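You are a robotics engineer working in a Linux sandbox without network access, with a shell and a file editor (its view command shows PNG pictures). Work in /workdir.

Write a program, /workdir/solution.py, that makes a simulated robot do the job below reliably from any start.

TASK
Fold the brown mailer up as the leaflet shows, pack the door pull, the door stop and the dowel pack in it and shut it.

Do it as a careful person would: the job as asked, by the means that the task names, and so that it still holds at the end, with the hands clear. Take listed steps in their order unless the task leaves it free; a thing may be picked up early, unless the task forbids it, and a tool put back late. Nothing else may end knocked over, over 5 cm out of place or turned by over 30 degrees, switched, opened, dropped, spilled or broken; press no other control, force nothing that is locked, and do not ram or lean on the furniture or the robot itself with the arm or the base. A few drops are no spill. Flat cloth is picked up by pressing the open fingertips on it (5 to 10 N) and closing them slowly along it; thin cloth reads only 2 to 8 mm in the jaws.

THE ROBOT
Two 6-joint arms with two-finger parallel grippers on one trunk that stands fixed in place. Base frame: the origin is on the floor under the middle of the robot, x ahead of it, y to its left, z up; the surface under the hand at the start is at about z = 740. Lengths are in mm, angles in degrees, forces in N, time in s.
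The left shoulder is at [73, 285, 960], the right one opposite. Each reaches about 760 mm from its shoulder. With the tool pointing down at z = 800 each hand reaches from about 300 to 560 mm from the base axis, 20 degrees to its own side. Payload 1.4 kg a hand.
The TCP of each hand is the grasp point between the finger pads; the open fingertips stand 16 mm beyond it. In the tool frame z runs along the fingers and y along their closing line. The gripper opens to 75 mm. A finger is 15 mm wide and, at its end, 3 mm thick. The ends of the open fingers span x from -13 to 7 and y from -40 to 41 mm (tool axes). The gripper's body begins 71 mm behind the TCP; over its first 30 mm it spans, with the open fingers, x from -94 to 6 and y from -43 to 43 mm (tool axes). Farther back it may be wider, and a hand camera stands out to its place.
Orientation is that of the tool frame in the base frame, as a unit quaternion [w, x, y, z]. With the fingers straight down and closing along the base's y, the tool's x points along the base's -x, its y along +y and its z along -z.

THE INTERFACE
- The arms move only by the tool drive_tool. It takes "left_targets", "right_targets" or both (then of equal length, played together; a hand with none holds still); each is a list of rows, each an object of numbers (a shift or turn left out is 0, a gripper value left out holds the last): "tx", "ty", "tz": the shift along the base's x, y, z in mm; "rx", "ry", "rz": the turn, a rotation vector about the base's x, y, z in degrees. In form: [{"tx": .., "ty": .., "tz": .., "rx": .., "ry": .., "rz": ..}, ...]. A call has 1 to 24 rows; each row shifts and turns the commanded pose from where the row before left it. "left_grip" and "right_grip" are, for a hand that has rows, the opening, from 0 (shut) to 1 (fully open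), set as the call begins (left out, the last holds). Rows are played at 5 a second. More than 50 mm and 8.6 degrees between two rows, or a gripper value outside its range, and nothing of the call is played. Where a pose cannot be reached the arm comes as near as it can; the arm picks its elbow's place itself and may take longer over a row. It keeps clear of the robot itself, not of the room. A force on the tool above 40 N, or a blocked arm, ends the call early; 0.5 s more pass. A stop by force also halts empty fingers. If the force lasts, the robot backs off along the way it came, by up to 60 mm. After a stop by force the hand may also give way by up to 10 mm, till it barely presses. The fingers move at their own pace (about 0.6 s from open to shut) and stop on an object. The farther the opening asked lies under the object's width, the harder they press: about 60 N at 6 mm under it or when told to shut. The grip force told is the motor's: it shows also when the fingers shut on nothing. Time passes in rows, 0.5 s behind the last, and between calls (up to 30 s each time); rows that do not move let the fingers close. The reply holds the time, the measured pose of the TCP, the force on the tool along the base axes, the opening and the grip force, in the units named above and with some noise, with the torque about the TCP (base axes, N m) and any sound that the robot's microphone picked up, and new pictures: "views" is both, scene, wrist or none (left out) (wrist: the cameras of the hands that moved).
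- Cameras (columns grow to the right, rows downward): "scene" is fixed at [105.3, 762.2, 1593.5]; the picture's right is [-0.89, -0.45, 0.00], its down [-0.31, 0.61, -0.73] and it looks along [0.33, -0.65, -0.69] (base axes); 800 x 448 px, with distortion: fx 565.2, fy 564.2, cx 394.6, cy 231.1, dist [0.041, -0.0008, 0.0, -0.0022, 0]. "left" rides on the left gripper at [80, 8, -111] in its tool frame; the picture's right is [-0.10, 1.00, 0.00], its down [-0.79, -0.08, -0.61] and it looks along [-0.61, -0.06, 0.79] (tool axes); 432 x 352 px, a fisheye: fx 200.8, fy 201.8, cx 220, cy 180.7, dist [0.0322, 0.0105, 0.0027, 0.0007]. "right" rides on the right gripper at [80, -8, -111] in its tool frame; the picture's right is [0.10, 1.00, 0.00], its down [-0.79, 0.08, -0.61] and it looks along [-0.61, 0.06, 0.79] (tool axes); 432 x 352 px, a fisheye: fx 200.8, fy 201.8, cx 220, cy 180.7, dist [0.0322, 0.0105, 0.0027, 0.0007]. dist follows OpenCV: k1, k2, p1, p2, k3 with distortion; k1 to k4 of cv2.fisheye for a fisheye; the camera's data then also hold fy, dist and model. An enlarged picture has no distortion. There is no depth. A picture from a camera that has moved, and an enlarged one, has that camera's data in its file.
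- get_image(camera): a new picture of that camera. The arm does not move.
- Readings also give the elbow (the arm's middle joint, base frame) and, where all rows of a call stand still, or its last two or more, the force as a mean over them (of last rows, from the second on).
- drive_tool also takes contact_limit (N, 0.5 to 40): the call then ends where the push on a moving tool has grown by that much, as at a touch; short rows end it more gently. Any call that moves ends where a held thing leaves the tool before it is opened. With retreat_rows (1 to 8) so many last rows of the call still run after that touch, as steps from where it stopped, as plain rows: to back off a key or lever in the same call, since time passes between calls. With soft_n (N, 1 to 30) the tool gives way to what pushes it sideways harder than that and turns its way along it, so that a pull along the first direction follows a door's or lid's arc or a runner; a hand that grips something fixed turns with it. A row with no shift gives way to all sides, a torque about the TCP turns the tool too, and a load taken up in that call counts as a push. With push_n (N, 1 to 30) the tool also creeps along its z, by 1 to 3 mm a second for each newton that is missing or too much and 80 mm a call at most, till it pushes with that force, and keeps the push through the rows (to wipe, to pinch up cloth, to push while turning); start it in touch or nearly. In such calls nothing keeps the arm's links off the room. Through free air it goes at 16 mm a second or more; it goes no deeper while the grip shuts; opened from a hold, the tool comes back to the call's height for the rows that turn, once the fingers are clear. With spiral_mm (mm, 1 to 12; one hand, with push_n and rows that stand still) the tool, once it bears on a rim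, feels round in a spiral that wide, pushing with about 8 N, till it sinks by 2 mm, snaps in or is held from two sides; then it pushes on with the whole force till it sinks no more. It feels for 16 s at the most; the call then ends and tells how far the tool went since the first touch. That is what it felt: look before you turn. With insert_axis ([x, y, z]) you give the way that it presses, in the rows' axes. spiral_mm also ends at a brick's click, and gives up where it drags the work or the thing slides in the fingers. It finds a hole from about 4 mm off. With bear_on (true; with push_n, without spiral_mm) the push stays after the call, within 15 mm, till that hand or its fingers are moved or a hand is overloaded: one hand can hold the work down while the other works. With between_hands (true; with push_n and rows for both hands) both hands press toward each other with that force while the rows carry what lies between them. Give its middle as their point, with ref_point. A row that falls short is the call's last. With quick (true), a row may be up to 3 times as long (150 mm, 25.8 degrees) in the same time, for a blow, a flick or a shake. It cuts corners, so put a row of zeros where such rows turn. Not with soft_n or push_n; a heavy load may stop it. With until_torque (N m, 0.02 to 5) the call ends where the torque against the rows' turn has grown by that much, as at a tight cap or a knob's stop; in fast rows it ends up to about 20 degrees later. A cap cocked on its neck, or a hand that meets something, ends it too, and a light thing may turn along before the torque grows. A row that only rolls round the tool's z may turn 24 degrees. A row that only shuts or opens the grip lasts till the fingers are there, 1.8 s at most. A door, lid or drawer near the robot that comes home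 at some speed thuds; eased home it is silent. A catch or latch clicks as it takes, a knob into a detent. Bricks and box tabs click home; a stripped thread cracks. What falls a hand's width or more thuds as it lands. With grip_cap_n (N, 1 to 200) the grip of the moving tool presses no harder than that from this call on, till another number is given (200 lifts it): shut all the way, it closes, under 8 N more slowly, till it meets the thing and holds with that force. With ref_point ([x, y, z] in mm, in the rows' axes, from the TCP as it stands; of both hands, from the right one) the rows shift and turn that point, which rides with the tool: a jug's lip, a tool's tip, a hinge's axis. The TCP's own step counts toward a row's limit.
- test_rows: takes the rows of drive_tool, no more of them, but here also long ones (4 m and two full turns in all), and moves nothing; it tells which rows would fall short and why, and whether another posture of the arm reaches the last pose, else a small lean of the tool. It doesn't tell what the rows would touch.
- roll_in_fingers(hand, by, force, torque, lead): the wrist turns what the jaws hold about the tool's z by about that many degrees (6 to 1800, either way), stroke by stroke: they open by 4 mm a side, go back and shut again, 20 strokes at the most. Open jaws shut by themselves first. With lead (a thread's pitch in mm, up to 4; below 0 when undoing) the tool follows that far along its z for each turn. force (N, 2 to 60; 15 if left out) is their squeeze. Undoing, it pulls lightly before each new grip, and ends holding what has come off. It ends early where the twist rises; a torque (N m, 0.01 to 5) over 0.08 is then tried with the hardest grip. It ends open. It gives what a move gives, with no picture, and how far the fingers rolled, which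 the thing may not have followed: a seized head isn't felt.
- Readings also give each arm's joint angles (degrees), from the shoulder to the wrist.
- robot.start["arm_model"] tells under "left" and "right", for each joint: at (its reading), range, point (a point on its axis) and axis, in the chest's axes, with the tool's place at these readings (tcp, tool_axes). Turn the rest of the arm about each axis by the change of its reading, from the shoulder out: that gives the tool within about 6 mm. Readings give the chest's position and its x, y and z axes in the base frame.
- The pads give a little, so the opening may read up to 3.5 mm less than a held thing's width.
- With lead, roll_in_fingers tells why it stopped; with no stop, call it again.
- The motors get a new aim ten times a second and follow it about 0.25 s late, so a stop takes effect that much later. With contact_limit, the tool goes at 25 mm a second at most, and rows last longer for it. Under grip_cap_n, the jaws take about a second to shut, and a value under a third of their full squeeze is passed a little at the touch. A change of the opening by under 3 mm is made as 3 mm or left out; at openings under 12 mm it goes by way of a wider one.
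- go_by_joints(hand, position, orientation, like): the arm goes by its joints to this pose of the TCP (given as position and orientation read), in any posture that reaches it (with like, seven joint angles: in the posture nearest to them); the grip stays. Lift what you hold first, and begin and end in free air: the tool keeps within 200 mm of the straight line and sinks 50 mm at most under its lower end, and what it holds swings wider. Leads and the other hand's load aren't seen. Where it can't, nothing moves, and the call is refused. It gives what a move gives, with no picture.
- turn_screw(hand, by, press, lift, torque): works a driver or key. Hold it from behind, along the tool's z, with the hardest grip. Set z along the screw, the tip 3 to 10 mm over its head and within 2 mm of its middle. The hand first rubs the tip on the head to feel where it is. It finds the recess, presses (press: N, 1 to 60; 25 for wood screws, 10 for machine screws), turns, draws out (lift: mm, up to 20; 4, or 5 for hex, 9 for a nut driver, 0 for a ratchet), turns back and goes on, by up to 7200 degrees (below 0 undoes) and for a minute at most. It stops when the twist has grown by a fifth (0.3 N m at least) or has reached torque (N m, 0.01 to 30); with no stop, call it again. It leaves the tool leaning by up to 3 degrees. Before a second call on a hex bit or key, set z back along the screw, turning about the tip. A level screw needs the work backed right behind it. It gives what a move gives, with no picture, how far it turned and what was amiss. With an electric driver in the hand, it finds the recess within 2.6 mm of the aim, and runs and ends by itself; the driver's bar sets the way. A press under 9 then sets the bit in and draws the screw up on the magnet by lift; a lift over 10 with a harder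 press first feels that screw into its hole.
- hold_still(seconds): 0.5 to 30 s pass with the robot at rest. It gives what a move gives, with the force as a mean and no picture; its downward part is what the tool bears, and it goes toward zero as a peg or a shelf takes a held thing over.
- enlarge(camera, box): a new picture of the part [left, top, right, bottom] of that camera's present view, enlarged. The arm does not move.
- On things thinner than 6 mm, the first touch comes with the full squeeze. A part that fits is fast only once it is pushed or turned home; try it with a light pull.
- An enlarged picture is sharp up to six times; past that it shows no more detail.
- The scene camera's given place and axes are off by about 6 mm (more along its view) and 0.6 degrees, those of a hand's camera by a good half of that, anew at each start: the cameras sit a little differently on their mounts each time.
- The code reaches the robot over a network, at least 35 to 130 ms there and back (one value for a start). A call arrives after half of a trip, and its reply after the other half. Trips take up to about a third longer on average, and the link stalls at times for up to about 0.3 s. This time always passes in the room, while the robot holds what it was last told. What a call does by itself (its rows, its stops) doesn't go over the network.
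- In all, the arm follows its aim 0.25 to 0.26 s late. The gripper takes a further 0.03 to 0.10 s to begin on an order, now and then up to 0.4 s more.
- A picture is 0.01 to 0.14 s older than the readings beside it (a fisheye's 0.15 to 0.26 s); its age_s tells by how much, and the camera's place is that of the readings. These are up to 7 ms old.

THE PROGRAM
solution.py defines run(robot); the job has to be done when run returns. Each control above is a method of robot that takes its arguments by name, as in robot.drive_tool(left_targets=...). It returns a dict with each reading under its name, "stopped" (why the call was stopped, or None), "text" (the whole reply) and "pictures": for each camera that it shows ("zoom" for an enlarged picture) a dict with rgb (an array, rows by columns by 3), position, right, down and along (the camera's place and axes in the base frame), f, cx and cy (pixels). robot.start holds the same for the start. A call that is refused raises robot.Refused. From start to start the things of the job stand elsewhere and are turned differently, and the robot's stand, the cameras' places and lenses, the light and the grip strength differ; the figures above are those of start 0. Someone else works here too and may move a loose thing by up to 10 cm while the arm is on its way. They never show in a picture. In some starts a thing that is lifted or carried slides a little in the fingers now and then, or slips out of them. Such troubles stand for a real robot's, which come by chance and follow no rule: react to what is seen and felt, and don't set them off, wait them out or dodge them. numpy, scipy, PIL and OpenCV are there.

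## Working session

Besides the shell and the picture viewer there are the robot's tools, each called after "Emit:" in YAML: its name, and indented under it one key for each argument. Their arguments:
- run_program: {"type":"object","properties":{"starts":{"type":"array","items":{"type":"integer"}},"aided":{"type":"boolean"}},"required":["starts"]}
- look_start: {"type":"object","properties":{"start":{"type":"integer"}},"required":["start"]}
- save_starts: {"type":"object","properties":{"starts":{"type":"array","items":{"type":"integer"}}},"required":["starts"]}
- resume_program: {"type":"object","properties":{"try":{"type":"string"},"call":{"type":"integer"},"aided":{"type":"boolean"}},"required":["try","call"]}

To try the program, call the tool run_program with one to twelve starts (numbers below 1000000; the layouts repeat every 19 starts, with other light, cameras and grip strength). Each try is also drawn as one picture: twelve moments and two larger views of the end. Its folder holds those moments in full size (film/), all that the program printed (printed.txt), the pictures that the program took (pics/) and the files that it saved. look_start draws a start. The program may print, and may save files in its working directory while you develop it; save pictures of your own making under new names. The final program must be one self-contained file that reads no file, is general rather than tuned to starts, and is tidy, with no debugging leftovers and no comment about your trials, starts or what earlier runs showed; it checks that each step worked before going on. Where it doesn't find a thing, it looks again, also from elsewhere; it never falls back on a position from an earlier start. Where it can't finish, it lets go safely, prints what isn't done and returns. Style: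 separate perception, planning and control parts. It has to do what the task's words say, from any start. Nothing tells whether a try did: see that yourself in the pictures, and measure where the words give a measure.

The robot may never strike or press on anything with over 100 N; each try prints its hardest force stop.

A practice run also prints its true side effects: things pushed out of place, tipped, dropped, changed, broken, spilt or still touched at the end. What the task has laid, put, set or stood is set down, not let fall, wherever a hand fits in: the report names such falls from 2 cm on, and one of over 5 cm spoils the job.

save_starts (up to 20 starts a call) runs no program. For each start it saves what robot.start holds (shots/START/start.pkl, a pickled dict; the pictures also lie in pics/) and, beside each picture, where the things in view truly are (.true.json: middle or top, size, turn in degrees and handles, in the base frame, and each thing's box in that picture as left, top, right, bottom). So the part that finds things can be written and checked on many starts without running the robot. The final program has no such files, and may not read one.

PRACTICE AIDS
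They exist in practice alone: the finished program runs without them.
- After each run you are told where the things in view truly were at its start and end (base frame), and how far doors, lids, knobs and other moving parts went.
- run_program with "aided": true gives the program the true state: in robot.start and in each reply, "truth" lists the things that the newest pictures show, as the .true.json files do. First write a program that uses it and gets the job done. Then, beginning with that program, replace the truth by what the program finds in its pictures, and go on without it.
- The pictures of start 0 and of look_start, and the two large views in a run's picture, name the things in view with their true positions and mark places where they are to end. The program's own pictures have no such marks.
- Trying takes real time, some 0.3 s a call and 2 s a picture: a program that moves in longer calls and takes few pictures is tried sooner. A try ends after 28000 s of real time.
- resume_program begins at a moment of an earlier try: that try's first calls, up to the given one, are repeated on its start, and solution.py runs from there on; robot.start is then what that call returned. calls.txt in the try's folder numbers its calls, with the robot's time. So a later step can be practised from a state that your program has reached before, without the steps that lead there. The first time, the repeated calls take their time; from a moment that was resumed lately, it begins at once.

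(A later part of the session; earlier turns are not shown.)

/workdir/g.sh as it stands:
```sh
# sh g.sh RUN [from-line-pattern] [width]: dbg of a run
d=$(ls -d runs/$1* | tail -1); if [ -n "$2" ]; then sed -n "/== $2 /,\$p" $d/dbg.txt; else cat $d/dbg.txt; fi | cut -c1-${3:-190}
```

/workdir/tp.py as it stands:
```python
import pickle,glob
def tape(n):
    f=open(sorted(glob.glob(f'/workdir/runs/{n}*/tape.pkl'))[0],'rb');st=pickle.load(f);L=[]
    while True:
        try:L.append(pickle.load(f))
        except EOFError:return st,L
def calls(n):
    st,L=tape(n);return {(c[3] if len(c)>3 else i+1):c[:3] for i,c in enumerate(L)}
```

```bash
cd /workdir; cat f/planning.py
```

```text
from control import *


def hand(azimuth, dip, roll=0):
    """Tool orientation with the fingers toward an azimuth and down by an angle."""
    return leaning(azimuth, 90 - dip, roll)


def blend(keys, at):
    """Tool orientation between keys of (parameter, orientation)."""
    marks = [key[0] for key in keys]
    return Slerp(marks, Rotation.from_matrix([key[1] for key in keys]))(np.clip(at, marks[0], marks[-1])).as_matrix()


def eased(count):
    """Parts of a way, from just after its start to its end, that begin and end gently."""
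    return (1 - cos(180 * np.arange(1, count + 1) / count)) / 2


def riding(pose, frame, goal):
    """Where a pose comes to if it rides along from one frame (rotation, shift) to another."""
    rot = goal[0] @ frame[0].T
    return goal[1] + rot @ (pose[0] - frame[1]), rot @ pose[1]


class Half:
    """The mailer's frame for figures that hold for the right hand and, mirrored, for the left."""

    def __init__(self, box, side):
        self.box, self.flip = box, np.array([-side, 1, 1])

    def at(self, u, v, z):
        return self.box.point(self.flip * (u, v, z))

    def way(self, u, v, z):
        return self.box.rot @ (self.flip * (u, v, z))

    def tool(self, rot):
        return self.box.rot @ (self.flip[:, None] * rot * self.flip[[1, 0, 2]])


class Pinch:
    """The first lift of a flat wall: the open hand stands astride it, nips its edge and tilts about its crease."""
    TILT = 60

    def __init__(self, edge, outward, slack, shut):
        self.edge, self.outward, self.slack, self.shut = edge, outward, slack, shut

    def tool(self, box, tilt):
        return box.rot @ axes(self.outward * sin(tilt) - UP * cos(tilt), U)

    def pose(self, box, tilt):
        """The middle of the fingertips while the inner one is on the crease."""
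        across = (self.outward * cos(tilt) + UP * sin(tilt)) * JAW / 2
        return box.point(np.array([*self.edge, CARD]) - JAW * self.outward + across), self.tool(box, tilt)


class Push:
    """Shut fingertips that turn a panel; the path has rows of (angle, u, v, distance from the panel, force)."""

    def __init__(self, panel, path, hands, side=-1):
        self.panel, self.path, self.hands, self.side = panel, np.array(path, float), hands, side

    def at(self, box, angle, like=None):
        """Place, tool axes and force at an angle; like is the angle whose spot on the panel is used."""
        u, v, off, force = (np.interp(like or angle, self.path[:, 0], column) for column in self.path.T[1:])
        place, panel = box.folded({self.panel: angle}).on(self.panel, -self.side * u, v, off)
        return place, Half(box, self.side).tool(blend(self.hands, angle)), force * panel[:, 2]


def wall_pinch(box, wall, table):
    """The back wall is lifted by its ear, the front wall at a place where the table bears the outer finger."""
    if wall == 'back':
        return Pinch((120, 134), V, 4, 50)
    u = max((40, -40), key=lambda u: min(25, table.inset(box.point((u, -146, 0)))))
    return Pinch((u, -136.5), -V, 7, 64)


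BACK_PUSH = Push(
    'back', [(17, 65, 272, 24, 0.5), (42, 65, 272, 13, 1), (63, 65, 189, 9, 1.2), (85, 65, 150, 8, 2),
             (110, 60, 118, 7, 2.5), (142, 55, 116, 4, 4)],
    [(17, axes((-0.9, -0.1, -0.42), (0, -1, 0.1))), (45, axes((-0.9, -0.25, -0.3), (0, -0.7, 0.7))),
     (70, axes((-0.8, -0.45, -0.35), (0, -0.9, 0.45))), (110, axes((-0.5, -0.5, -0.7), (0, -1, -0.1))),
     (160, axes((-0.2, -0.1, -1), (0, -1, 0)))])
FRONT_PUSH = Push(
    'front', [(22, -45, -122, 12, 0), (70, -45, -120, 6, 2), (142, -45, -117, 3, 4)],
    [(24, axes(slope(68, 44), U)), (70, axes(slope(64, 48), U)), (145, axes(slope(55, 56), (1, -0.6, 0)))])
EAR_HANDS = {'back': [(-30, hand(207, 28, 89)), (55, hand(182, 35, 100)), (143, hand(138, 35, 101))],
             'front': [(-30, hand(135, 52, -10)), (60, hand(162, 41, 0)), (143, hand(175, 43, 35))]}


def ear_push(arm, wall):
    v, last = (84, 84) if wall == 'back' else (-100, -94)
    path = [(-10, 142, v, 6, 0), (40, 149, v, 6, 0.9), (90, 150, v, 6, 1.2), (145, 153, last, 3, 1.8)]
    return Push(f'{arm.name} {wall} ear', path, EAR_HANDS[wall], arm.side)


def base_hold(box, wall):
    """Where the other hand holds the base down while a wall is pushed up."""
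    spot, rot = ((-8, -32, CARD), hand(108, 45, 100)) if wall == 'back' else ((38, 26, CARD), hand(165, 76, -15))
    return box.point(spot), box.rot @ rot


RETREAT = np.array([(0, -45, 50), (-150, -90, 50), (-240, -60, 70)])


def face_grip(box, panel, u, v, angle, side):
    """Fingers on both faces of a panel: they come from outside at an angle to u, the camera lies on that side."""
    place, rot = box.on(panel, u, v)
    return place, axes(-rot @ [cos(angle), sin(angle), 0], side * rot @ [sin(angle), -cos(angle), 0])


def wall_grip(box, arm):
    return face_grip(box, 'front', -55 * arm.side, -112, -90 - 38 * arm.side, arm.side)


def wing_grip(box, arm):
    return face_grip(box, f'{arm.name} wing', -143 * arm.side, 222, 90 + 43 * arm.side, -arm.side)


def tuck_end_grip(box):
    return face_grip(box, 'tuck', 42, 307.4, 62, 1)


def tuck_side_grip(box):
    return face_grip(box, 'tuck', -85, 302.4, 193, 1)


def back_ear_grip(box, arm):
    dip = np.interp(box.folds['back'], [57, 91], [66, 48])
    place, rot = box.on(f'{arm.name} back ear', -148 * arm.side, 108)
    normal, fingers = rot[:, 2], box.rot @ slope(90, dip)
    fingers = unit(fingers - normal * (fingers @ normal))
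    camera = np.cross(normal, fingers)
    return place, axes(fingers, camera * np.sign(camera @ box.rot @ slope(-90, 90 - dip)))


def lid_touch(box, u, reach, off):
    """Shut fingertips on the back of the lid, so far from its hinge; also gives the way into the lid."""
    place, rot = box.on('lid', u, 137 + reach, off)
    return place, box.rot @ hand(104, 62, 10), rot[:, 2]


def roll_tool(half, dip):
    """The hand that rolls a side over: it points inward and down, a little toward the back."""
    return half.tool(axes(slope(180, dip) * cos(20) + V * sin(20), -V))


def top_press(half, v, height):
    return half.at(104, v, height), half.tool(axes(slope(90, 70), U))


ROLL_V = -15
ROLL_PATH = [(205, 55, 30, 0, 0, 0), (191, 79, 30, 55, 0, 0), (149, 102, 30, 55, -0.5, 0.5),
             (135, 106, 30, 44, -0.6, 0.3), (122, 104, 30, 44, -0.8, 0), (104, 103, 35, 44, -1, 0),
             (90, 95, 50, 44, -1, -1), (80, 84, 70, 44, 0, -2), (74, 66, 85, 44, 0.5, -2.5),
             (72, 48, 95, 44, 1.5, -2), (76, 30, 102, 44, 2, -1.5), (84, 16, 107, 44, 2.5, -1)]
TUCK_PATH = [(79, 0, 0, 3), (62, 22, 2.5, 3), (55, 50, 3, 3.5), (52, 82, 3, 3.5), (50.5, 100, 3, 3.5),
             (49.5, 108, 3, 3.5), (48.5, 116, 3, 3.5), (57, 114, 1.5, 3), (65, 112, 1, 3)]


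def tuck_path(box):
    """Rows of (lid, tuck, pull, hold) from how the two stand now till the tuck is behind the front wall."""
    lid, tuck = box.folds['lid'], box.folds['tuck']
    return np.array([(lid, tuck, 0, 3), *(key for key in TUCK_PATH if key[1] > min(tuck, 85) + 10)])


def tuck_inside(box):
    _, v, z = box.local(box.on('tuck', 0, 328)[0])
    return v > -72 and z < 80


WALLS_UP = {'front': 85, 'back': 88}
SIDES_UP = {f'{side} {panel}': 90 for side in ('left', 'right')
            for panel in ('front ear', 'back ear', 'outer', 'top', 'inner')}
OPEN_BOX = {'front': 90, 'back': 90, **SIDES_UP}


def wings_at(wings, lid):
    return {'left wing': wings, 'right wing': wings, 'lid': lid}


def wall_moments(box, left, right, table):
    """Some telling moments of the work at one spot: the mailer, and (arm, place, tool axes, gap) for each hand."""
    for wall, tilt in product(('front', 'back'), (-5, Pinch.TILT)):
        yield box, [(right, *wall_pinch(box, wall, table).pose(box, tilt), JAW)]
    for angle in (17, 45, 85, 110):
        hands = [(right, *BACK_PUSH.at(box, angle)[:2], 0), (left, *base_hold(box, 'back'), 0)]
        yield box.folded({'back': angle}), hands
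    place, rot = base_hold(box, 'back')
    yield box, [(left, place + box.rot @ RETREAT[1], rot, 0)]
    box = box.folded(WALLS_UP)
    for angle in (22, 70, 149):
        yield box, [(left, *FRONT_PUSH.at(box, angle)[:2], 0), (right, *base_hold(box, 'front'), 0)]
    yield box, [(left, *wall_grip(box, left), 40)]


def ear_moments(box, arm, holder, wall):
    box = box.folded(WALLS_UP)
    for angle in (-35, 20, 80, 142):
        yield box, [(arm, *ear_push(arm, wall).at(box, angle)[:2], 0), (holder, *wall_grip(box, holder), 3)]


def side_moments(box, arm, holder):
    yield from ear_moments(box, arm, holder, 'front')
    box = box.folded(WALLS_UP)
    half = Half(box, arm.side)
    for u, z, dip, gap in ((290, 8, 30, 0), (238, 7, 30, 0), (135, 85, 30, 44), (76, 30, 102, 44)):
        yield box, [(arm, half.at(u, ROLL_V, z), roll_tool(half, dip), gap), (holder, *wall_grip(box, holder), 3)]


def wing_moments(box, left, right):
    for wings, lid in ((0, 0), (50, 0), (96, 0), (96, 39)):
        state = box.folded({**OPEN_BOX, **wings_at(wings, lid)})
        yield state, [(arm, *wing_grip(state, arm), 3) for arm in (left, right)]


def handover_moments(box, left, right):
    box = box.folded({**OPEN_BOX, **wings_at(90, 40)})
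    yield box, [(arm, *wing_grip(box, arm), 3) for arm in (left, right)]
    yield box, [(left, *wing_grip(box, left), 3), (right, *tuck_end_grip(box), 3)]
    yield box, [(right, *tuck_end_grip(box.folded({'lid': 62})), 3)]


def tuck_moments(box, left, right):
    box = box.folded({**OPEN_BOX, **wings_at(90, 79)})
    yield box, [(left, *tuck_side_grip(box), 3), (right, *tuck_end_grip(box), 3)]
    for lid, tuck, _, _ in TUCK_PATH[::2]:
        state = box.folded({'lid': lid, 'tuck': tuck})
        yield state, [(left, *tuck_side_grip(state), 3), (right, *lid_touch(state, -15, 36, 2)[:2], 0)]


def lack(need, have):
    return max(0.0, need - np.min(have, initial=np.inf))


def headroom(table, points):
    """Distance from the things that stand on the table; they lean back, so high points have a little more."""
    return table.clearance(points) + 0.15 * np.maximum(points[:, 2] - TABLE, 0)


def mailer_shortfalls(box, table):
    cloud = box.cloud()[::3]
    yield lack(22, headroom(table, cloud))
    yield lack(MAILER_NEAREST, cloud[:, 0])
    yield lack(0, table.inset(box.point(fill(PANELS['base']['outline'], 200))))


def hand_shortfalls(box, hands, table, spare=0):
    """The robot keeps clear of itself by its own reckoning, so that is judged by the arms as they are stated."""
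    bodies, card = [], (box.cloud()[::2], 0)
    for arm, place, rot, gap in hands:
        q, miss = arm.posture(place, rot)
        points, sizes = arm.spheres(q, gap)
        bodies.append(arm.spheres(q, gap, arm.stated))
        yield 2 * miss + 2 * lack(5.5, arm.margin(q))
        yield lack(20, headroom(table, points) - sizes) + lack(18 + spare, shelf_distance(bodies[-1][0]) - sizes)
        yield lack(15, table.inset(points[points[:, 2] < TABLE + 9]))
        yield lack(-8, spacing((points[-5:], sizes[-5:]), card))
    if len(bodies) == 2:
        yield lack(12 + 2 * spare, spacing(*bodies))


def shortfalls(moments, table):
    """By how much, in millimetres and degrees, the moments lack reach, support or distance from other things."""
    moments = list(moments)
    for box in dict.fromkeys(box for box, _ in moments):
        yield from mailer_shortfalls(box, table)
    for box, hands in moments:
        yield from hand_shortfalls(box, hands, table)


def choose_spot(moments, nominal, table):
    """The pose of the mailer, near a nominal one, at which the moments fall least short."""
    offsets = np.array(list(product(range(-90, 91, 15), range(-135, 136, 15), (0, -6, 6, -12, 12))))
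    strays = np.linalg.norm(offsets * [1, 1, 3], axis=1) / 12
    least, best = np.inf, None
    for i in np.argsort(strays):
        box, cost = Mailer(*(nominal + offsets[i])), strays[i]
        if cost >= least:
            break
        for shortfall in shortfalls(moments(box), table):
            cost += shortfall
            if cost >= least:
                break
        else:
            least, best = cost, box
    return best


def ground_covered(moments):
    """The points at which the mailer or a hand comes low enough to meet something that lies on the table."""
    for box, hands in moments:
        yield box.cloud()[box.cloud()[:, 2] < TABLE + 35]
        for arm, place, rot, gap in hands:
            points, sizes = arm.spheres(arm.posture(place, rot)[0], gap)
            yield points[points[:, 2] - sizes < TABLE + 30]


MAILER_NEAREST = 112


class Layout:
    """The spots on the table at which each part of the work is done, and the ground that the work needs."""

    def __init__(self, table, left, right):
        stages = {'walls': ((400, -40, -130), partial(wall_moments, left=left, right=right, table=table)),
                  'handover': ((522, 15, -86), partial(handover_moments, left=left, right=right)),
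                  'tuck': ((582, -180, -70), partial(tuck_moments, left=left, right=right))}
        for arm, holder in ((left, right), (right, left)):
            stages[f'{arm.name} back ear'] = ((425, 0, -90 + 16 * arm.side),
                                              partial(ear_moments, arm=arm, holder=holder, wall='back'))
            stages[f'{arm.name} side'] = ((440, -20 * arm.side, -90 - 2 * arm.side),
                                          partial(side_moments, arm=arm, holder=holder))
        stages['right side'] = (stages['right side'][0], lambda box: [*side_moments(box, right, left),
                                                                      *wing_moments(box, left, right)])
        self.spots = {name: choose_spot(moments, nominal, table) for name, (nominal, moments) in stages.items()}
        self.ground = np.vstack([points for name, (_, moments) in stages.items()
                                 for points in ground_covered(moments(self.spots[name]))])


NOOKS = np.array([(s * u, v, 0) for s in (1, -1) for u, v in ((170, -70), (170, 70), (122, 141), (99, 260))])
NOOK_MOUTHS = np.array([slope(90 + s * (a - 90), 0) for s in (1, -1) for a in (-45, 45, 14, 48)])
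NOOK_PAIRS = np.array([(i, j) for i, j in permutations(range(len(NOOKS)), 2)
                       if min(NOOK_MOUTHS[[i, j]] @ unit(NOOKS[i] - NOOKS[j]) * [1, -1]) > cos(40)])
BLANK_MIDDLE = np.array([0, 48, 0])


def nook_margins(tracks, arms, table):
    """For pairs of nooks in the blank's rim that face each other, how well fingertips can stand in them."""
    ground = np.minimum(table.inset(tracks) - 10, table.clearance(tracks) - 55)
    left, right = (np.min([ground, 235 - np.abs(np.linalg.norm(tracks - arm.base, axis=-1) - 430),
                           tracks[..., 0] - 205], 0)[:, nooks] for arm, nooks in zip(arms, NOOK_PAIRS.T))
    return np.min([left, right, tracks[:, NOOK_PAIRS[:, 0], 1] - tracks[:, NOOK_PAIRS[:, 1], 1] - 40], 0)


def slide_path(start, goal, arms, table):
    """States of the flat blank, a small step apart, on its best way to a goal; it may be turned at a third place."""
    def path(corners):
        steps = [np.linspace(a, b, 2 + int(max(np.linalg.norm((b - a)[:2]) / 12, abs((b - a)[2]) / 2.5)))[1:]
                 for a, b in zip(corners, corners[1:]) if np.abs(b - a).max() > 1]
        return np.vstack([corners[:1], *steps])

    def cost(states):
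        def tracks(points):
            c, s, (u, v, _) = cos(states[:, 2:]), sin(states[:, 2:]), (points - BLANK_MIDDLE).T
            return np.stack([states[:, :1] + c * u - s * v, states[:, 1:2] + s * u + c * v, TABLE + 0 * c * u], -1)

        rim = tracks(RIM_POINT[BLANK_RIM][::4])
        lacks = [25 - table.clearance(rim).min(1), MAILER_NEAREST + 10 - rim[..., 0].min(1),
                 15 - minimum_filter1d(nook_margins(tracks(NOOKS + 10 * NOOK_MOUTHS), arms, table), 3, 0).max(1)]
        return len(states) + np.maximum(lacks, 0).sum()

    first, last = (box.point(BLANK_MIDDLE)[:2] for box in (start, goal))
    spin = wrap(goal.yaw - start.yaw)
    ways = []
    for end in start.yaw + np.array([spin, spin - 360 * np.sign(spin)][:1 + (abs(spin) > 130)]):
        ways.append([(*first, start.yaw), (*last, end)])
        for middle in product(range(390, 571, 20), range(-200, 151, 35)):
            ways += [[(*first, start.yaw), (*middle, start.yaw), (*middle, end), (*last, end)],
                     [(*first, start.yaw), (*middle, (start.yaw + end) / 2), (*last, end)]]
    best = min((path(np.array(way)) for way in ways), key=cost)
    return [Mailer(*(np.array([x, y, 0]) - turn(UP, yaw) @ BLANK_MIDDLE)[:2], yaw) for x, y, yaw in best]


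def pressing(arm, place):
    """Tool axes for shut fingertips on the table: far off they lean out, near the robot the camera turns aside."""
    out = (place - arm.base)[:2]
    azimuth = np.interp(place[0], [250, 330], [-90 * arm.side if out[1] * arm.side < 0 else heading(out), heading(out)])
    return leaning(azimuth, np.interp(np.linalg.norm(out), [270, 430, 665], [0, 12, 46]))


def plan_stroke(path, arms, table):
    """A nook for each hand, and the first part of a path along which the fingertips in them can take the blank."""
    tracks = np.array([box.point(NOOKS + 10 * NOOK_MOUTHS) for box in path])
    margins, strokes = nook_margins(tracks, arms, table), []
    for slack, (nooks, margin) in product((0, 35), zip(NOOK_PAIRS, margins.T)):
        def fails(k):
            hands = [(arm, place, pressing(arm, place), 0) for arm, place in zip(arms, tracks[k, nooks])]
            return max(hand_shortfalls(path[k], hands, table, spare=15)) > 5

        count = np.argmin([*(margin > -slack), False])
        count = next(filter(fails, range(0, count, 5)), count)
        while count and fails(count - 1):
            count -= 1
        if count >= min(4, len(path)):
            strokes.append((count + min(margin[:count].mean(), 60) / 20 - 10 * slack, list(nooks), path[:count]))
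    require(strokes, 'the mailer cannot be slid to where it is to be folded')
    return max(strokes, key=lambda stroke: stroke[0])[1:]


def viewpoints(arm, target, distance, things, beside):
    """Free hand poses from which the camera faces a target, the steepest and most direct first."""
    for dip, swing in sorted(product((68, 58, 46, 34), (0, 30, -30, 60, -60)), key=lambda v: abs(v[1]) / 2 - v[0]):
        azimuth = heading(target - arm.base) + swing * arm.side
        rot = leaning(azimuth, 71 - dip)
        place = target - distance * slope(azimuth, dip) + rot @ (-80, 0, 111 + FINGERTIP)
        q, miss = arm.posture(place, rot)
        if miss < 0.5 and arm.margin(q) > 3 and arm.room(q, things, beside) > 25:
            yield place, rot


def calibration_poses(arm, target, count, seed):
    """Varied hand poses from which the camera faces a target."""
    spread, poses = np.random.default_rng(seed), []
    for _ in range(600):
        azimuth = heading(target - arm.base)
        rot = from_rotvec([*spread.uniform(-32, 32, 2), 0]) @ leaning(azimuth, 8, spread.uniform(-95, 95))
        place = target + [*spread.uniform(-40, 40, 2), 0] - rot @ unit([-0.35, 0, 1]) * spread.uniform(240, 380)
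        place = place + rot @ (-80, 0, 111 + FINGERTIP)
        if 290 < place[0] < 490 and -70 < place[1] * arm.side < 300 and place[2] > TABLE + 100:
            q, miss = arm.posture(place, rot)
            if miss < 0.5 and arm.margin(q) > 8:
                poses.append((q[5], place, rot))
        if len(poses) == count:
            break
    return [pose[1:] for pose in sorted(poses, key=lambda pose: pose[0])]


def survey_poses(arm):
    """Hand poses from which the camera sees its side of the table."""
    return [(np.array([x, y * arm.side, 1020.0]), leaning(azimuth * arm.side, tilt, -roll * arm.side))
            for x, y, azimuth, tilt, roll in
            ((330, 180, -20, 12, -85), (400, 150, -15, 28, 0), (390, 400, 15, 28, 0), (310, 430, 25, 12, 85))]


def ware_grip(ware, end, tilt, lean=0, gap=0):
    """Fingers across a ware; the hand tilts toward one of its ends, which lifts the fingers' backs, and may lean."""
    along = end * slope(ware.yaw + ware.twist, 0)
    rot = turn(along, lean) @ axes(-UP * cos(tilt) - along * sin(tilt), along)
    height = 3.5 + 6.5 * sin(tilt) + gap / 2 * abs(sin(lean))
    return ware.point(ware.grip + height * UP) - along * (6 * sin(tilt) - 2), rot


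def ware_release(ware, end, tilt, lean):
    """The grip on a ware that is rolled about its length, so that just its lowest edge is on the floor."""
    place, rot = ware_grip(ware, end, tilt)
    roll = turn(end * slope(ware.yaw + ware.twist, 0), lean)
    lowest = ((ware.point(ware.corners) - place) @ roll.T + place)[..., 2].min()
    return place + (ware.origin[2] - lowest) * UP, roll @ rot


def opening(ware, lean):
    return min(JAW, ware.width + (30 if abs(lean) < 10 else 18))


def packed(ware, box, stop_side):
    """The ways in which a ware may lie in the box: the pull in front, behind it the stop and the pack end to end."""
    sides = (1, -1) if stop_side is None else (stop_side,)
    slots = {'door pull': [(0, -21, 0)] + [(0, -21, 180)] * (ware.lie % 2),
             'door stop': [(47 * side, 9, 90 + 97 * side) for side in sides],
             'dowel pack': [(-47 * side, 31, direction) for side in sides for direction in (0, 180)]}
    for u, v, direction in slots[ware.name]:
        yaw = box.yaw + direction - ware.twist
        yield ware.at(*(box.point((u, v, 0)) - turn(UP, yaw) @ ware.grip)[:2], yaw, TABLE + CARD)


def parked(ware, arm, ground, others, table):
    """Ways in which a ware may lie handy for an arm and off the ground that the work needs, each with its cost."""
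    ground, others, found = cKDTree(ground[:, :2]), cKDTree(others[:, :2]), []
    for radius, azimuth, askew in product(range(280, 461, 30), range(0, 80, 5), range(-90, 91, 30)):
        azimuth *= arm.side
        goal = ware.at(*(arm.base + radius * slope(azimuth, 0))[:2], azimuth + askew + 90 - 90 * arm.side)
        cloud = goal.cloud()[::2]
        off_ground = ground.query(cloud[:, :2])[0]
        cost = 4 * (lack(25, off_ground) + lack(40, others.query(cloud[:, :2])[0]) + lack(20, table.inset(cloud))
                    + lack(20, table.elbow_room(cloud)))
        cost += lack(60, off_ground) / 3 + np.linalg.norm(goal.origin - ware.origin) / 20 + (abs(askew) > 60) * 6
        found.append((cost, goal))
    return found


def drawn_in(ware, arm, others):
    """A shift along the table that brings a far ware within easy reach without meeting anything, or None."""
    others, cloud = cKDTree(others[:, :2]), ware.cloud()[:, :2]
    for reach, swerve in product((480, 520), (0, 15, -15, 30, -30)):
        way = slope(heading(arm.base - ware.origin) + swerve, 0)
        shift = way * (np.linalg.norm(ware.origin - arm.base) - reach) / cos(1.15 * swerve)
        if shift @ way > 15 and all(others.query(cloud + f * shift[:2])[0].min() > 12 for f in (0.3, 0.6, 1)):
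            return shift
    return None


def least_of(options, known, further, bound):
    """The option whose known and further costs are least, if they are under a bound, and their sum."""
    best = None
    for option in sorted(options, key=known)[:40]:
        if known(option) >= bound:
            break
        total = known(option) + further(option)
        if total < bound:
            bound, best = total, option
    return bound, best


class Transfer:
    """The best way for an arm to take a ware and to set it down in one of some poses, each given with its cost."""

    def __init__(self, arm, ware, goals, things, put_leans=(0,)):
        def strain(pose, gap):
            q, miss = arm.posture(*pose)
            return 5 * miss + 2 * lack(8, arm.margin(q)) + 2 * lack(2, arm.room(q, things, beyond=22, gap=gap))

        self.cost = np.inf
        leans = (0, 7, -7) if ware.width > 30 else (0, 8, -8, 16, -16, 24, -24)
        for end, tilt in product((1, -1), (18, 10, 28, 38)):
            taking, lean = least_of(
                leans, lambda lean: abs(lean) / 2 + abs(tilt - 18) / 4,
                lambda lean: strain(ware_grip(ware, end, tilt, lean, opening(ware, lean)), opening(ware, lean)),
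                self.cost)
            total, way = least_of(
                product(goals, put_leans), lambda way: taking + way[0][0] + abs(way[1]) / 3,
                lambda way: strain(ware_release(way[0][1], end, tilt, way[1]), ware.width + 6), self.cost)
            if way is not None:
                (known, self.goal), self.put_lean = way
                self.cost, self.end, self.tilt, self.lean = total, end, tilt, lean
                self.taking, self.putting = taking, total - taking - known
```

```bash
cd /workdir; for s in 35 28 25; do echo "#### $s"; sh g.sh 091_start$s 6 170 | grep -v '   true ' | grep -v ' tip ' | head -42; done
```

```text
#### 35
[151] == 6 lift the front wall  t=330 cpu=24
[153] see front/55 q 0.99 476 -82 -143 d [ 1.7 -2. ] 0.5 
[166] see front/23 q 0.98 479 -81 -143 d [ 1.6 -2. ] 0.4 front=29(32)
[166] == 7 lift the back wall  t=364 cpu=25
[168] see front/143 back/445 q 0.96 479 -82 -143 d [ 2.  -1.2] 0.4 front=31(32)
[182] see back/155 base+back/34 q 0.99 482 -83 -143 d [0.2 0.5] -0.4 front=29(31) back=22(21) Rbe=15(-0)
[182] == 8 fold the back wall up  t=400 cpu=27
[186] see back/315 base+back/266 q 0.92 483 -84 -143 d [0.2 1.7] -0.5 front=29(31) back=22(21) Rbe=12 Lw=6
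[189] see q 0.91 484 -87 -142 d [1.6 4.3] 1.0 front=29(29) back=21(21) Rbe=11(-0)
[203] NOT SEEN back/247 Lbe/19 Rbe/20 q 0.07 0.43 0.40 0.08 484 -87 -142 d [-32.3 117.6] 37.0 front=29(28) back=86(61) Rbe=11
[205] NOT SEEN back/247 Lbe/19 Rbe/20 q 0.27 0.18 0.18 0.28 484 -87 -142 d [-32.3 117.6] 37.0 front=29(28) back=86(61) Rbe=11
[207] see back/317 Lbe/9 Rbe/5 q 0.23 0.95 451 30 -180 d [-1.3 -0.3] -0.4 front=29(28) back=60(61) Rbe=8(-0)
[207] SETBACK the back wall did not stay up ['fold_back_wall:2369']
[208]  TRUE 450 30 -179.3 tilt 0 back=61 front=28
[216] see front/13 back/162 lid/120 tuck/27 Rfe/3 Rbe/23 Rw/6 Lfe/7 Lbe/10 Lw/37 base+back/173 q 0.98 449 31 -180 d [ 1.2 -0.5] -0.3 front=30(28) back=62(61)
[220] see front/14 back/310 lid/230 tuck/26 Rfe/13 Rbe/44 Rw/34 Lfe/7 Lbe/11 Lw/40 base+back/184 q 0.92 449 30 -180 d [ 0.8 -0.1] -0.4 front=31(28) back=62
[227] NOT SEEN q -0.55 0.14 0.13 0.07 475 -85 -142 d [-114.4   81.9] 33.3 back=0(76)
[229] NOT SEEN q -0.05 0.09 0.10 0.25 475 -85 -142 d [-114.3   82.9] 33.3 front=0(28) back=0(86)
[231] NOT SEEN q -0.93 -0.03 -0.04 0.17 475 -85 -142 d [-144.8  128.1] 32.3 back=0(55) Rw=0(100)
[231] SETBACK the mailer cannot be made out ['fold_back_wall:2329', 'slide_blank:2238', 'inspect:1969']
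[232]  TRUE 318 28 -174.3 tilt 30 back=55 Rw=100
[237] NOT SEEN back/310 base+back/184 q 0.00 0.23 0.20 0.20 475 -85 -142 d [-148.4  119.2] 35.3 front=0(28) back=0(55) Rw=0(95)
[239] NOT SEEN back/310 base+back/184 q 0.12 0.29 0.32 0.25 475 -85 -142 d [-148.4  119.2] 35.3 front=0(28) back=0(55) Rw=0(94)
[241] NOT SEEN back/310 base+back/184 q 0.09 0.09 0.08 0.23 475 -85 -142 d [-150.5  115.6] 36.3 back=0(53) Rw=0(88)
[241] SETBACK the mailer cannot be made out ['fold_back_wall:2324', 'inspect:1969']
[242]  TRUE 321 26 -178.3 tilt 27 back=53 Rw=88
[247] NOT SEEN back/310 base+back/184 q 0.10 0.28 0.26 0.17 475 -85 -142 d [-151.6  112.6] 36.3 front=0(28) back=0(51) Rw=0(73)
[249] NOT SEEN back/310 base+back/184 q 0.13 0.21 0.22 0.21 475 -85 -142 d [-151.6  112.6] 36.3 front=0(28) back=0(51) Rw=0(73)
[251] NOT SEEN back/310 base+back/184 q 0.10 0.15 0.11 0.07 475 -85 -142 d [-151.6  112.6] 36.3 front=0(28) back=0(51) Rw=0(72)
[251] SETBACK the mailer cannot be made out ['fold_back_wall:2324', 'inspect:1969']
[252]  TRUE 320 23 -178.3 tilt 29 back=51 front=28 Rw=72
[255] END t=595
#### 28
[165] == 6 lift the front wall  t=370 cpu=18
[167] see front/62 q 0.96 394 -48 -133 d [ 0.3 -0.7] 0.1 
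[181] see front/29 q 0.98 400 -53 -132 d [-0.3  0.5] 0.3 front=30(32)
[181] == 7 lift the back wall  t=405 cpu=19
[183] see front/126 back/435 q 0.97 400 -53 -132 d [0.7 0.6] 0.4 front=31(32)
[195] see back/181 base+back/46 q 0.99 401 -53 -133 d [0.3 2.1] 0.1 front=29(32) back=21(20) Rbe=18(0)
[195] == 8 fold the back wall up  t=438 cpu=21
[199] see back/367 base+back/268 q 0.96 399 -53 -133 d [1.1 0.6] 0.2 front=28(32) back=21(20) Rbe=17(0)
[202] see q 0.89 402 -57 -132 d [2.4 5.1] 0.5 front=28(30) back=22(20) Rbe=9(0)
[216] NOT SEEN back/263 Lbe/17 Rbe/14 q 0.10 0.39 0.41 0.10 402 -57 -132 d [-15.  115.9] 39.5 front=28(29) back=86(61) Rbe=9(0)
[218] see back/257 Lbe/7 Rbe/10 q 0.09 0.94 373 55 -172 d [-2.9  0.9] 0.2 front=28(29) back=62(61)
[218] SETBACK the back wall did not stay up ['fold_back_wall:2369']
[219]  TRUE 370 56 -171.7 tilt 0 back=61 front=29
[227] see front/9 back/171 lid/120 tuck/32 Rfe/7 Rbe/31 Rw/10 Lfe/7 Lbe/10 Lw/34 base+back/148 q 0.88 373 55 -172 d [-2.3  1.5] 0.1 front=26(29) back=63(61)
[231] see front/5 back/470 lid/316 tuck/15 Rfe/3 Rbe/13 Rw/176 Lfe/2 Lbe/15 Lw/8 base+back/136 q 0.54 0.27 0.80 0.79 370 54 -171 d [ 0.9 -1.5] 0.3 base=15 front=61(29) ba
[238] NOT SEEN q 0.38 0.38 0.37 0.38 400 -55 -136 d [-6.8 -3.8] -1.3 front=0(29) back=0(25)
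[240] NOT SEEN q 0.47 0.48 0.48 0.49 400 -55 -136 d [-6.8 -3.8] -1.3 front=0(29) back=0(25)
[242] NOT SEEN q 0.35 0.35 0.35 0.27 400 -55 -136 d [-6.8 -3.8] -1.3 front=0(29) back=0(25)
[242] SETBACK the mailer cannot be made out ['fold_back_wall:2329', 'slide_blank:2238', 'inspect:1969']
[243]  TRUE 398 -63 -134.7 tilt 0 back=25 front=29
[248] see back/194 base+back/221 q 0.98 400 -63 -134 d [-1.3  1.9] 0.3 base=5 front=0(29) back=29(25)
[250] see back/264 base+back/325 front/51 q 0.97 400 -63 -134 d [-1.   2.1] 0.4 front=23(29) back=27(25)
[262] see front/64 q 0.98 398 -61 -134 d [-0.4  0.8] 0.3 front=48(50) back=27(25) Rbe=14(1)
[267] see front/277 q 0.97 396 -61 -134 d [ 0.8 -0.3] 0.3 front=48(50) back=26(25) Rbe=14(1) Lbe=8(0)
[270] see q 0.90 399 -66 -134 d [2.2 5.1] 0.6 front=48(31) back=26(26) Rbe=9(1)
[284] NOT SEEN back/236 Lbe/16 Rbe/31 q 0.11 0.48 0.52 0.12 399 -66 -134 d [ 22.5 141.8] 31.6 front=48(40) back=86(55) Rbe=9(1)
[286] NOT SEEN back/236 Lbe/16 Rbe/31 q -0.03 0.27 0.27 -0.02 399 -66 -134 d [ 22.5 141.8] 31.6 front=48(40) back=86(55) Rbe=9(1)
[288] NOT SEEN back/236 Lbe/16 Rbe/31 q 0.10 0.18 0.18 0.09 399 -66 -134 d [ 22.5 141.8] 31.6 front=48(40) back=86(55) Rbe=9
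[288] SETBACK the mailer cannot be made out ['fold_back_wall:2369', 'inspect:1969']
[289]  TRUE 386 77 -165.7 tilt 0 back=55 front=40
[296] NOT SEEN back/236 Lbe/16 Rbe/31 front/10 lid/179 tuck/47 Rfe/10 Rw/46 Lfe/11 Lw/31 base+back/-1 q 0.06 0.12 0.20 0.06 399 -66 -134 d [ 22.5 141.8] 31.6 front=48(40)
[298] see back/201 Lbe/3 Rbe/25 front/33 lid/123 tuck/19 Rfe/2 Rw/67 Lfe/10 Lw/2 base+back/163 q 0.19 0.98 386 76 -166 d [-0.4  1.4] -0.1 front=42(40) back=56(55) Rfe=12
[298] SETBACK the mailer cannot be slid to where it is to be folded ['fold_back_wall:2329', 'slide_blank:2241', 'plan_stroke:1688']
[299]  TRUE 386 77 -165.7 tilt 0 back=55 front=40
[302] END t=741
#### 25
[149] == 6 lift the front wall  t=321 cpu=13
[151] see front/62 q 0.98 375 -33 -124 d [ 0.3 -0.5] -0.3 
[164] see front/26 q 0.99 375 -32 -124 d [-0.5  0.8] -0.5 front=30(32)
[164] == 7 lift the back wall  t=354 cpu=13
[166] see front/141 back/462 q 0.97 375 -34 -124 d [1.  1.2] -0.4 front=31(32)
[180] see back/134 base+back/41 q 0.99 377 -33 -124 d [-1.3  2.1] -0.5 base=5 front=29(32) back=5(4)
[180] SETBACK the back wall did not stay lifted ['lift_wall:2312']
[181]  TRUE 374 -32 -123.8 tilt 3 back=4 front=32
[186] see front/18 Rfe/18 Lfe/3 back/147 base+back/110 q 0.99 377 -32 -124 d [-1.9  2.2] -0.6 base=5 front=27(32) back=5(4)
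[188] see front/148 Rfe/40 Lfe/3 back/432 base+back/293 q 0.95 376 -33 -124 d [-0.3  1.9] -0.5 base=5 front=28(32) back=5(4) Rfe=-4(0)
[202] see back/137 base+back/99 q 0.99 379 -34 -124 d [-1.6 -2.5] -0.4 base=21 front=29(32) back=22(22)
[202] == 8 fold the back wall up  t=439 cpu=18
[206] see back/305 base+back/392 q 0.96 380 -31 -124 d [-4.1 -3.4] -0.4 base=21 front=30(32) back=21(22) Rbe=15
[209] see q 0.69 0.23 0.94 402 -47 -119 d [3.3 4.8] 0.1 front=30(22) back=23(22)
[223] NOT SEEN back/241 Lbe/16 Rbe/42 q 0.08 0.22 0.23 0.08 402 -47 -119 d [ 94.5 186.8] 13.1 front=30(32) back=86(26)
[225] NOT SEEN back/241 Lbe/16 Rbe/42 q 0.06 0.19 0.21 0.06 402 -47 -119 d [ 94.5 186.8] 13.1 front=30(32) back=86(26)
[227] see back/188 Lbe/9 Rbe/40 q -0.12 0.93 325 143 -133 d [4.1 2.5] -0.7 front=34(32) back=27(26)
[227] SETBACK the back wall did not stay up ['fold_back_wall:2369']
[228]  TRUE 326 147 -131.8 tilt 0 back=26 front=32
[236] see front/38 back/209 lid/106 tuck/23 Rfe/5 Rbe/22 Rw/2 Lfe/2 Lbe/9 Lw/11 base+back/69 q 0.88 328 148 -133 d [-1.5  1.5] -0.9 front=29(32) back=30(26)
[240] see front/48 back/568 lid/345 tuck/38 Rfe/15 Rbe/70 Rw/34 Lfe/3 Lbe/16 Lw/29 base+back/124 q 0.85 327 146 -133 d [0.3 1.4] -0.8 front=31(32) back=28(26) Rfe=7(0)
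[247] NOT SEEN q 0.38 0.36 0.38 0.38 385 -40 -130 d [ 5.  -0.4] -2.2 front=0(30) back=0(21)
[249] NOT SEEN q 0.50 0.50 0.50 0.50 385 -40 -130 d [ 5.  -0.4] -2.2 front=0(30) back=0(21)
[251] NOT SEEN q 0.38 0.33 0.38 0.34 385 -40 -130 d [ 5.  -0.4] -2.2 front=0(30) back=0(21)
[251] SETBACK the mailer cannot be made out ['fold_back_wall:2329', 'slide_blank:2238', 'inspect:1969']
[252]  TRUE 388 -36 -127.8 tilt 0 back=21 front=30
[257] see back/167 base+back/194 q 0.97 390 -36 -128 d [-1.1  1.5] -0.0 base=5 front=0(30) back=26(21)
[259] see back/238 base+back/276 front/75 q 0.92 391 -37 -128 d [-1.5  2.6] -0.1 front=21(30) back=24(21) Rbe=-5(-2)
[272] see front/106 q 0.85 389 -36 -128 d [-1.1 -0.8] -0.2 front=63(47) back=3(21) Rbe=-5(-0)
[274] NOT SEEN front/106 back/156 q 0.64 0.12 0.64 0.64 389 -36 -128 d [-1.1 -0.8] -0.2 front=63(47) back=3(21) Rbe=-5(-0)
[274] SETBACK the mailer is not where it was ['fold_back_wall:2328', 'lift_wall:2281', 'glance:1976']
[275]  TRUE 389 -37 -127.8 tilt 20 back=21 front=47
[280] see front/17 Rfe/28 Lfe/4 back/154 base+back/40 q 0.93 388 -35 -128 d [-0.8 -2.5] -0.1 base=16 front=49(47) back=17(21) Rbe=-5(-0)
[284] see front/209 Rfe/29 Lfe/9 back/317 base+back/301 q 0.96 388 -33 -128 d [-3.  -3.6] 0.0 base=18 front=48(47) back=19(21) Rbe=-5
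[287] see q 0.68 0.33 0.94 412 -54 -122 d [4.2 3.2] -0.4 front=48(26) back=23(21) Rbe=-5(-0)
[301] NOT SEEN back/261 Lbe/-1 Rbe/-1 q 0.04 0.11 0.13 0.04 412 -54 -122 d [ 47.3 122.5] 17.6 front=48(37) back=86(24) Rbe=-5(-0)
[303] NOT SEEN back/261 Lbe/-1 Rbe/-1 q 0.06 0.12 0.11 0.06 412 -54 -122 d [ 47.3 122.5] 17.6 front=48(37) back=86(24) Rbe=-5(-0)
[305] NOT SEEN back/261 Lbe/-1 Rbe/-1 q 0.12 0.23 0.25 0.11 412 -54 -122 d [ 47.3 122.5] 17.6 front=48(37) back=86 Rbe=-5(-0)
[305] SETBACK the mailer cannot be made out ['fold_back_wall:2369', 'inspect:1969']
[306]  TRUE 369 71 -139.8 tilt 18 back=24 front=37
[311] END t=728
```

```bash
cd /workdir; cat rc.py; python3 rc.py 091_start28 199 216 | cut -c1-220; echo; python3 rc.py 091_start30 147 162 | cut -c1-220
```

```text
"readings of calls: python3 rc.py RUN first last [hand]"
import sys,numpy as np
from tp import calls
np.set_printoptions(precision=1,suppress=True,linewidth=200)
L=calls(sys.argv[1])
for n in range(int(sys.argv[2]),int(sys.argv[3])+1):
    name,k,r=L[n]
    if isinstance(r,str):print(n,name,r);continue
    s=f"{n} {name[:5]} t={r.get('t',0):.1f}"
    for h in sys.argv[4:] or ('left','right'):
        if h+'_position' in r and (h+'_targets' in k or len(sys.argv)>4):
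            s+=f" {h[0]}[{len(k.get(h+'_targets',[]))}] {np.array(r[h+'_position'])} F{np.array(r[h+'_wrist_force'])} gap {r[h+'_finger_gap']} g{r[h+'_gripper_force']}"
    print(s)
199 get_i t=0.0
200 drive t=457.2 l[16] [361.4 -35.9 758.8] F[-2.5  2.8 16.5] gap 0.0 g46.5
201 hold_ t=458.3
202 get_i t=0.0
203 drive t=464.7 r[24] [ 433.8 -190.6  843.3] F[ 2.7 -2.  -2.1] gap 0.5 g0.1
204 drive t=467.5 r[11] [ 388.  -138.7  800.2] F[ 2.7 -1.7  2. ] gap 0.5 g0.0
205 drive t=471.7 l[18] [499.1 183.5 833.9] F[-2.1  0.6  0.9] gap 0.0 g45.7
206 drive t=475.7 r[17] [ 343.8 -144.   759.2] F[-0.2 -0.7  1.6] gap 0.5 g0.1
207 drive t=477.1 r[4] [ 366.5 -127.4  768.1] F[-1.5 -0.7  0.5] gap 0.5 g0.0
208 drive t=478.4 r[4] [ 369.6 -122.5  771.7] F[-2.  -0.3 -1. ] gap 0.5 g0.1
209 drive t=479.8 r[4] [ 373.1 -121.5  774.6] F[ 0.5  0.8 -0.9] gap 0.5 g0.0
210 drive t=481.1 r[4] [ 377.  -119.6  781.2] F[-0.7 -0.6 -1.7] gap 0.5 g0.1
211 drive t=482.5 r[4] [ 377.3 -119.6  781.4] F[-0.5 -0.6 -0.5] gap 0.5 g0.1
212 drive t=483.9 r[4] [ 379.2 -118.9  783.3] F[-0.2  0.1 -1.5] gap 0.5 g0.1
213 drive t=488.0 r[18] [ 414.3 -317.2  893.7] F[-2.   2.5  1.8] gap 0.5 g0.1
214 drive t=493.6 r[24] [ 359.7 -183.3 1016.8] F[-0.2  0.5 -0.9] gap 0.5 g0.0
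215 drive t=497.1 r[15] [ 367.9 -125.5  973.3] F[2.8 0.5 1.3] gap 0.5 g0.1
216 get_i t=0.0

147 get_i t=0.0
148 drive t=326.6 l[16] [422.2   5.3 740.5] F[-4.1  3.7 19.4] gap 0.0 g0.1
149 hold_ t=327.8
150 get_i t=0.0
151 drive t=333.7 r[24] [ 463.2 -185.6  854. ] F[ 1.  -1.5 -2.5] gap 0.0 g0.1
152 drive t=336.7 r[12] [ 421.3 -107.9  813.4] F[ 4.2 -0.7  3.1] gap 0.0 g0.1
153 drive t=340.9 l[18] [559.2 200.5 813.1] F[-2.  -0.2  2.3] gap 0.0 g0.0
154 drive t=344.8 r[17] [410.  -99.3 786.9] F[ 0.3 -4.1 17.1] gap 0.0 g0.2
155 drive t=346.2 r[4] [409.8 -98.6 786.1] F[ 2.6 -2.6 17.2] gap 0.0 g0.1
156 drive t=347.5 r[4] [409.4 -98.2 785.1] F[ 2.3 -3.7 16. ] gap 0.0 g0.0
157 drive t=348.9 r[4] [409.  -97.3 784.4] F[ 2.7 -2.7 16. ] gap 0.0 g0.1
158 drive t=350.2 r[4] [408.9 -97.3 784.5] F[ 1.  -3.6 15.7] gap 0.0 g0.0
159 drive t=351.6 r[4] [408.9 -97.1 784.5] F[ 1.  -3.8 14.1] gap 0.0 g0.1
160 drive t=352.9 r[4] [409.  -97.1 784.5] F[ 0.6 -3.6 13.7] gap 0.0 g0.1
161 drive t=357.1 r[18] [ 405.3 -285.3  858.8] F[-0.6 -0.9 -1.2] gap 0.0 g0.1
162 drive t=362.7 r[24] [ 378.  -121.5 1113. ] F[ 0.2  0.2 -1.4] gap 0.0 g0.0
```

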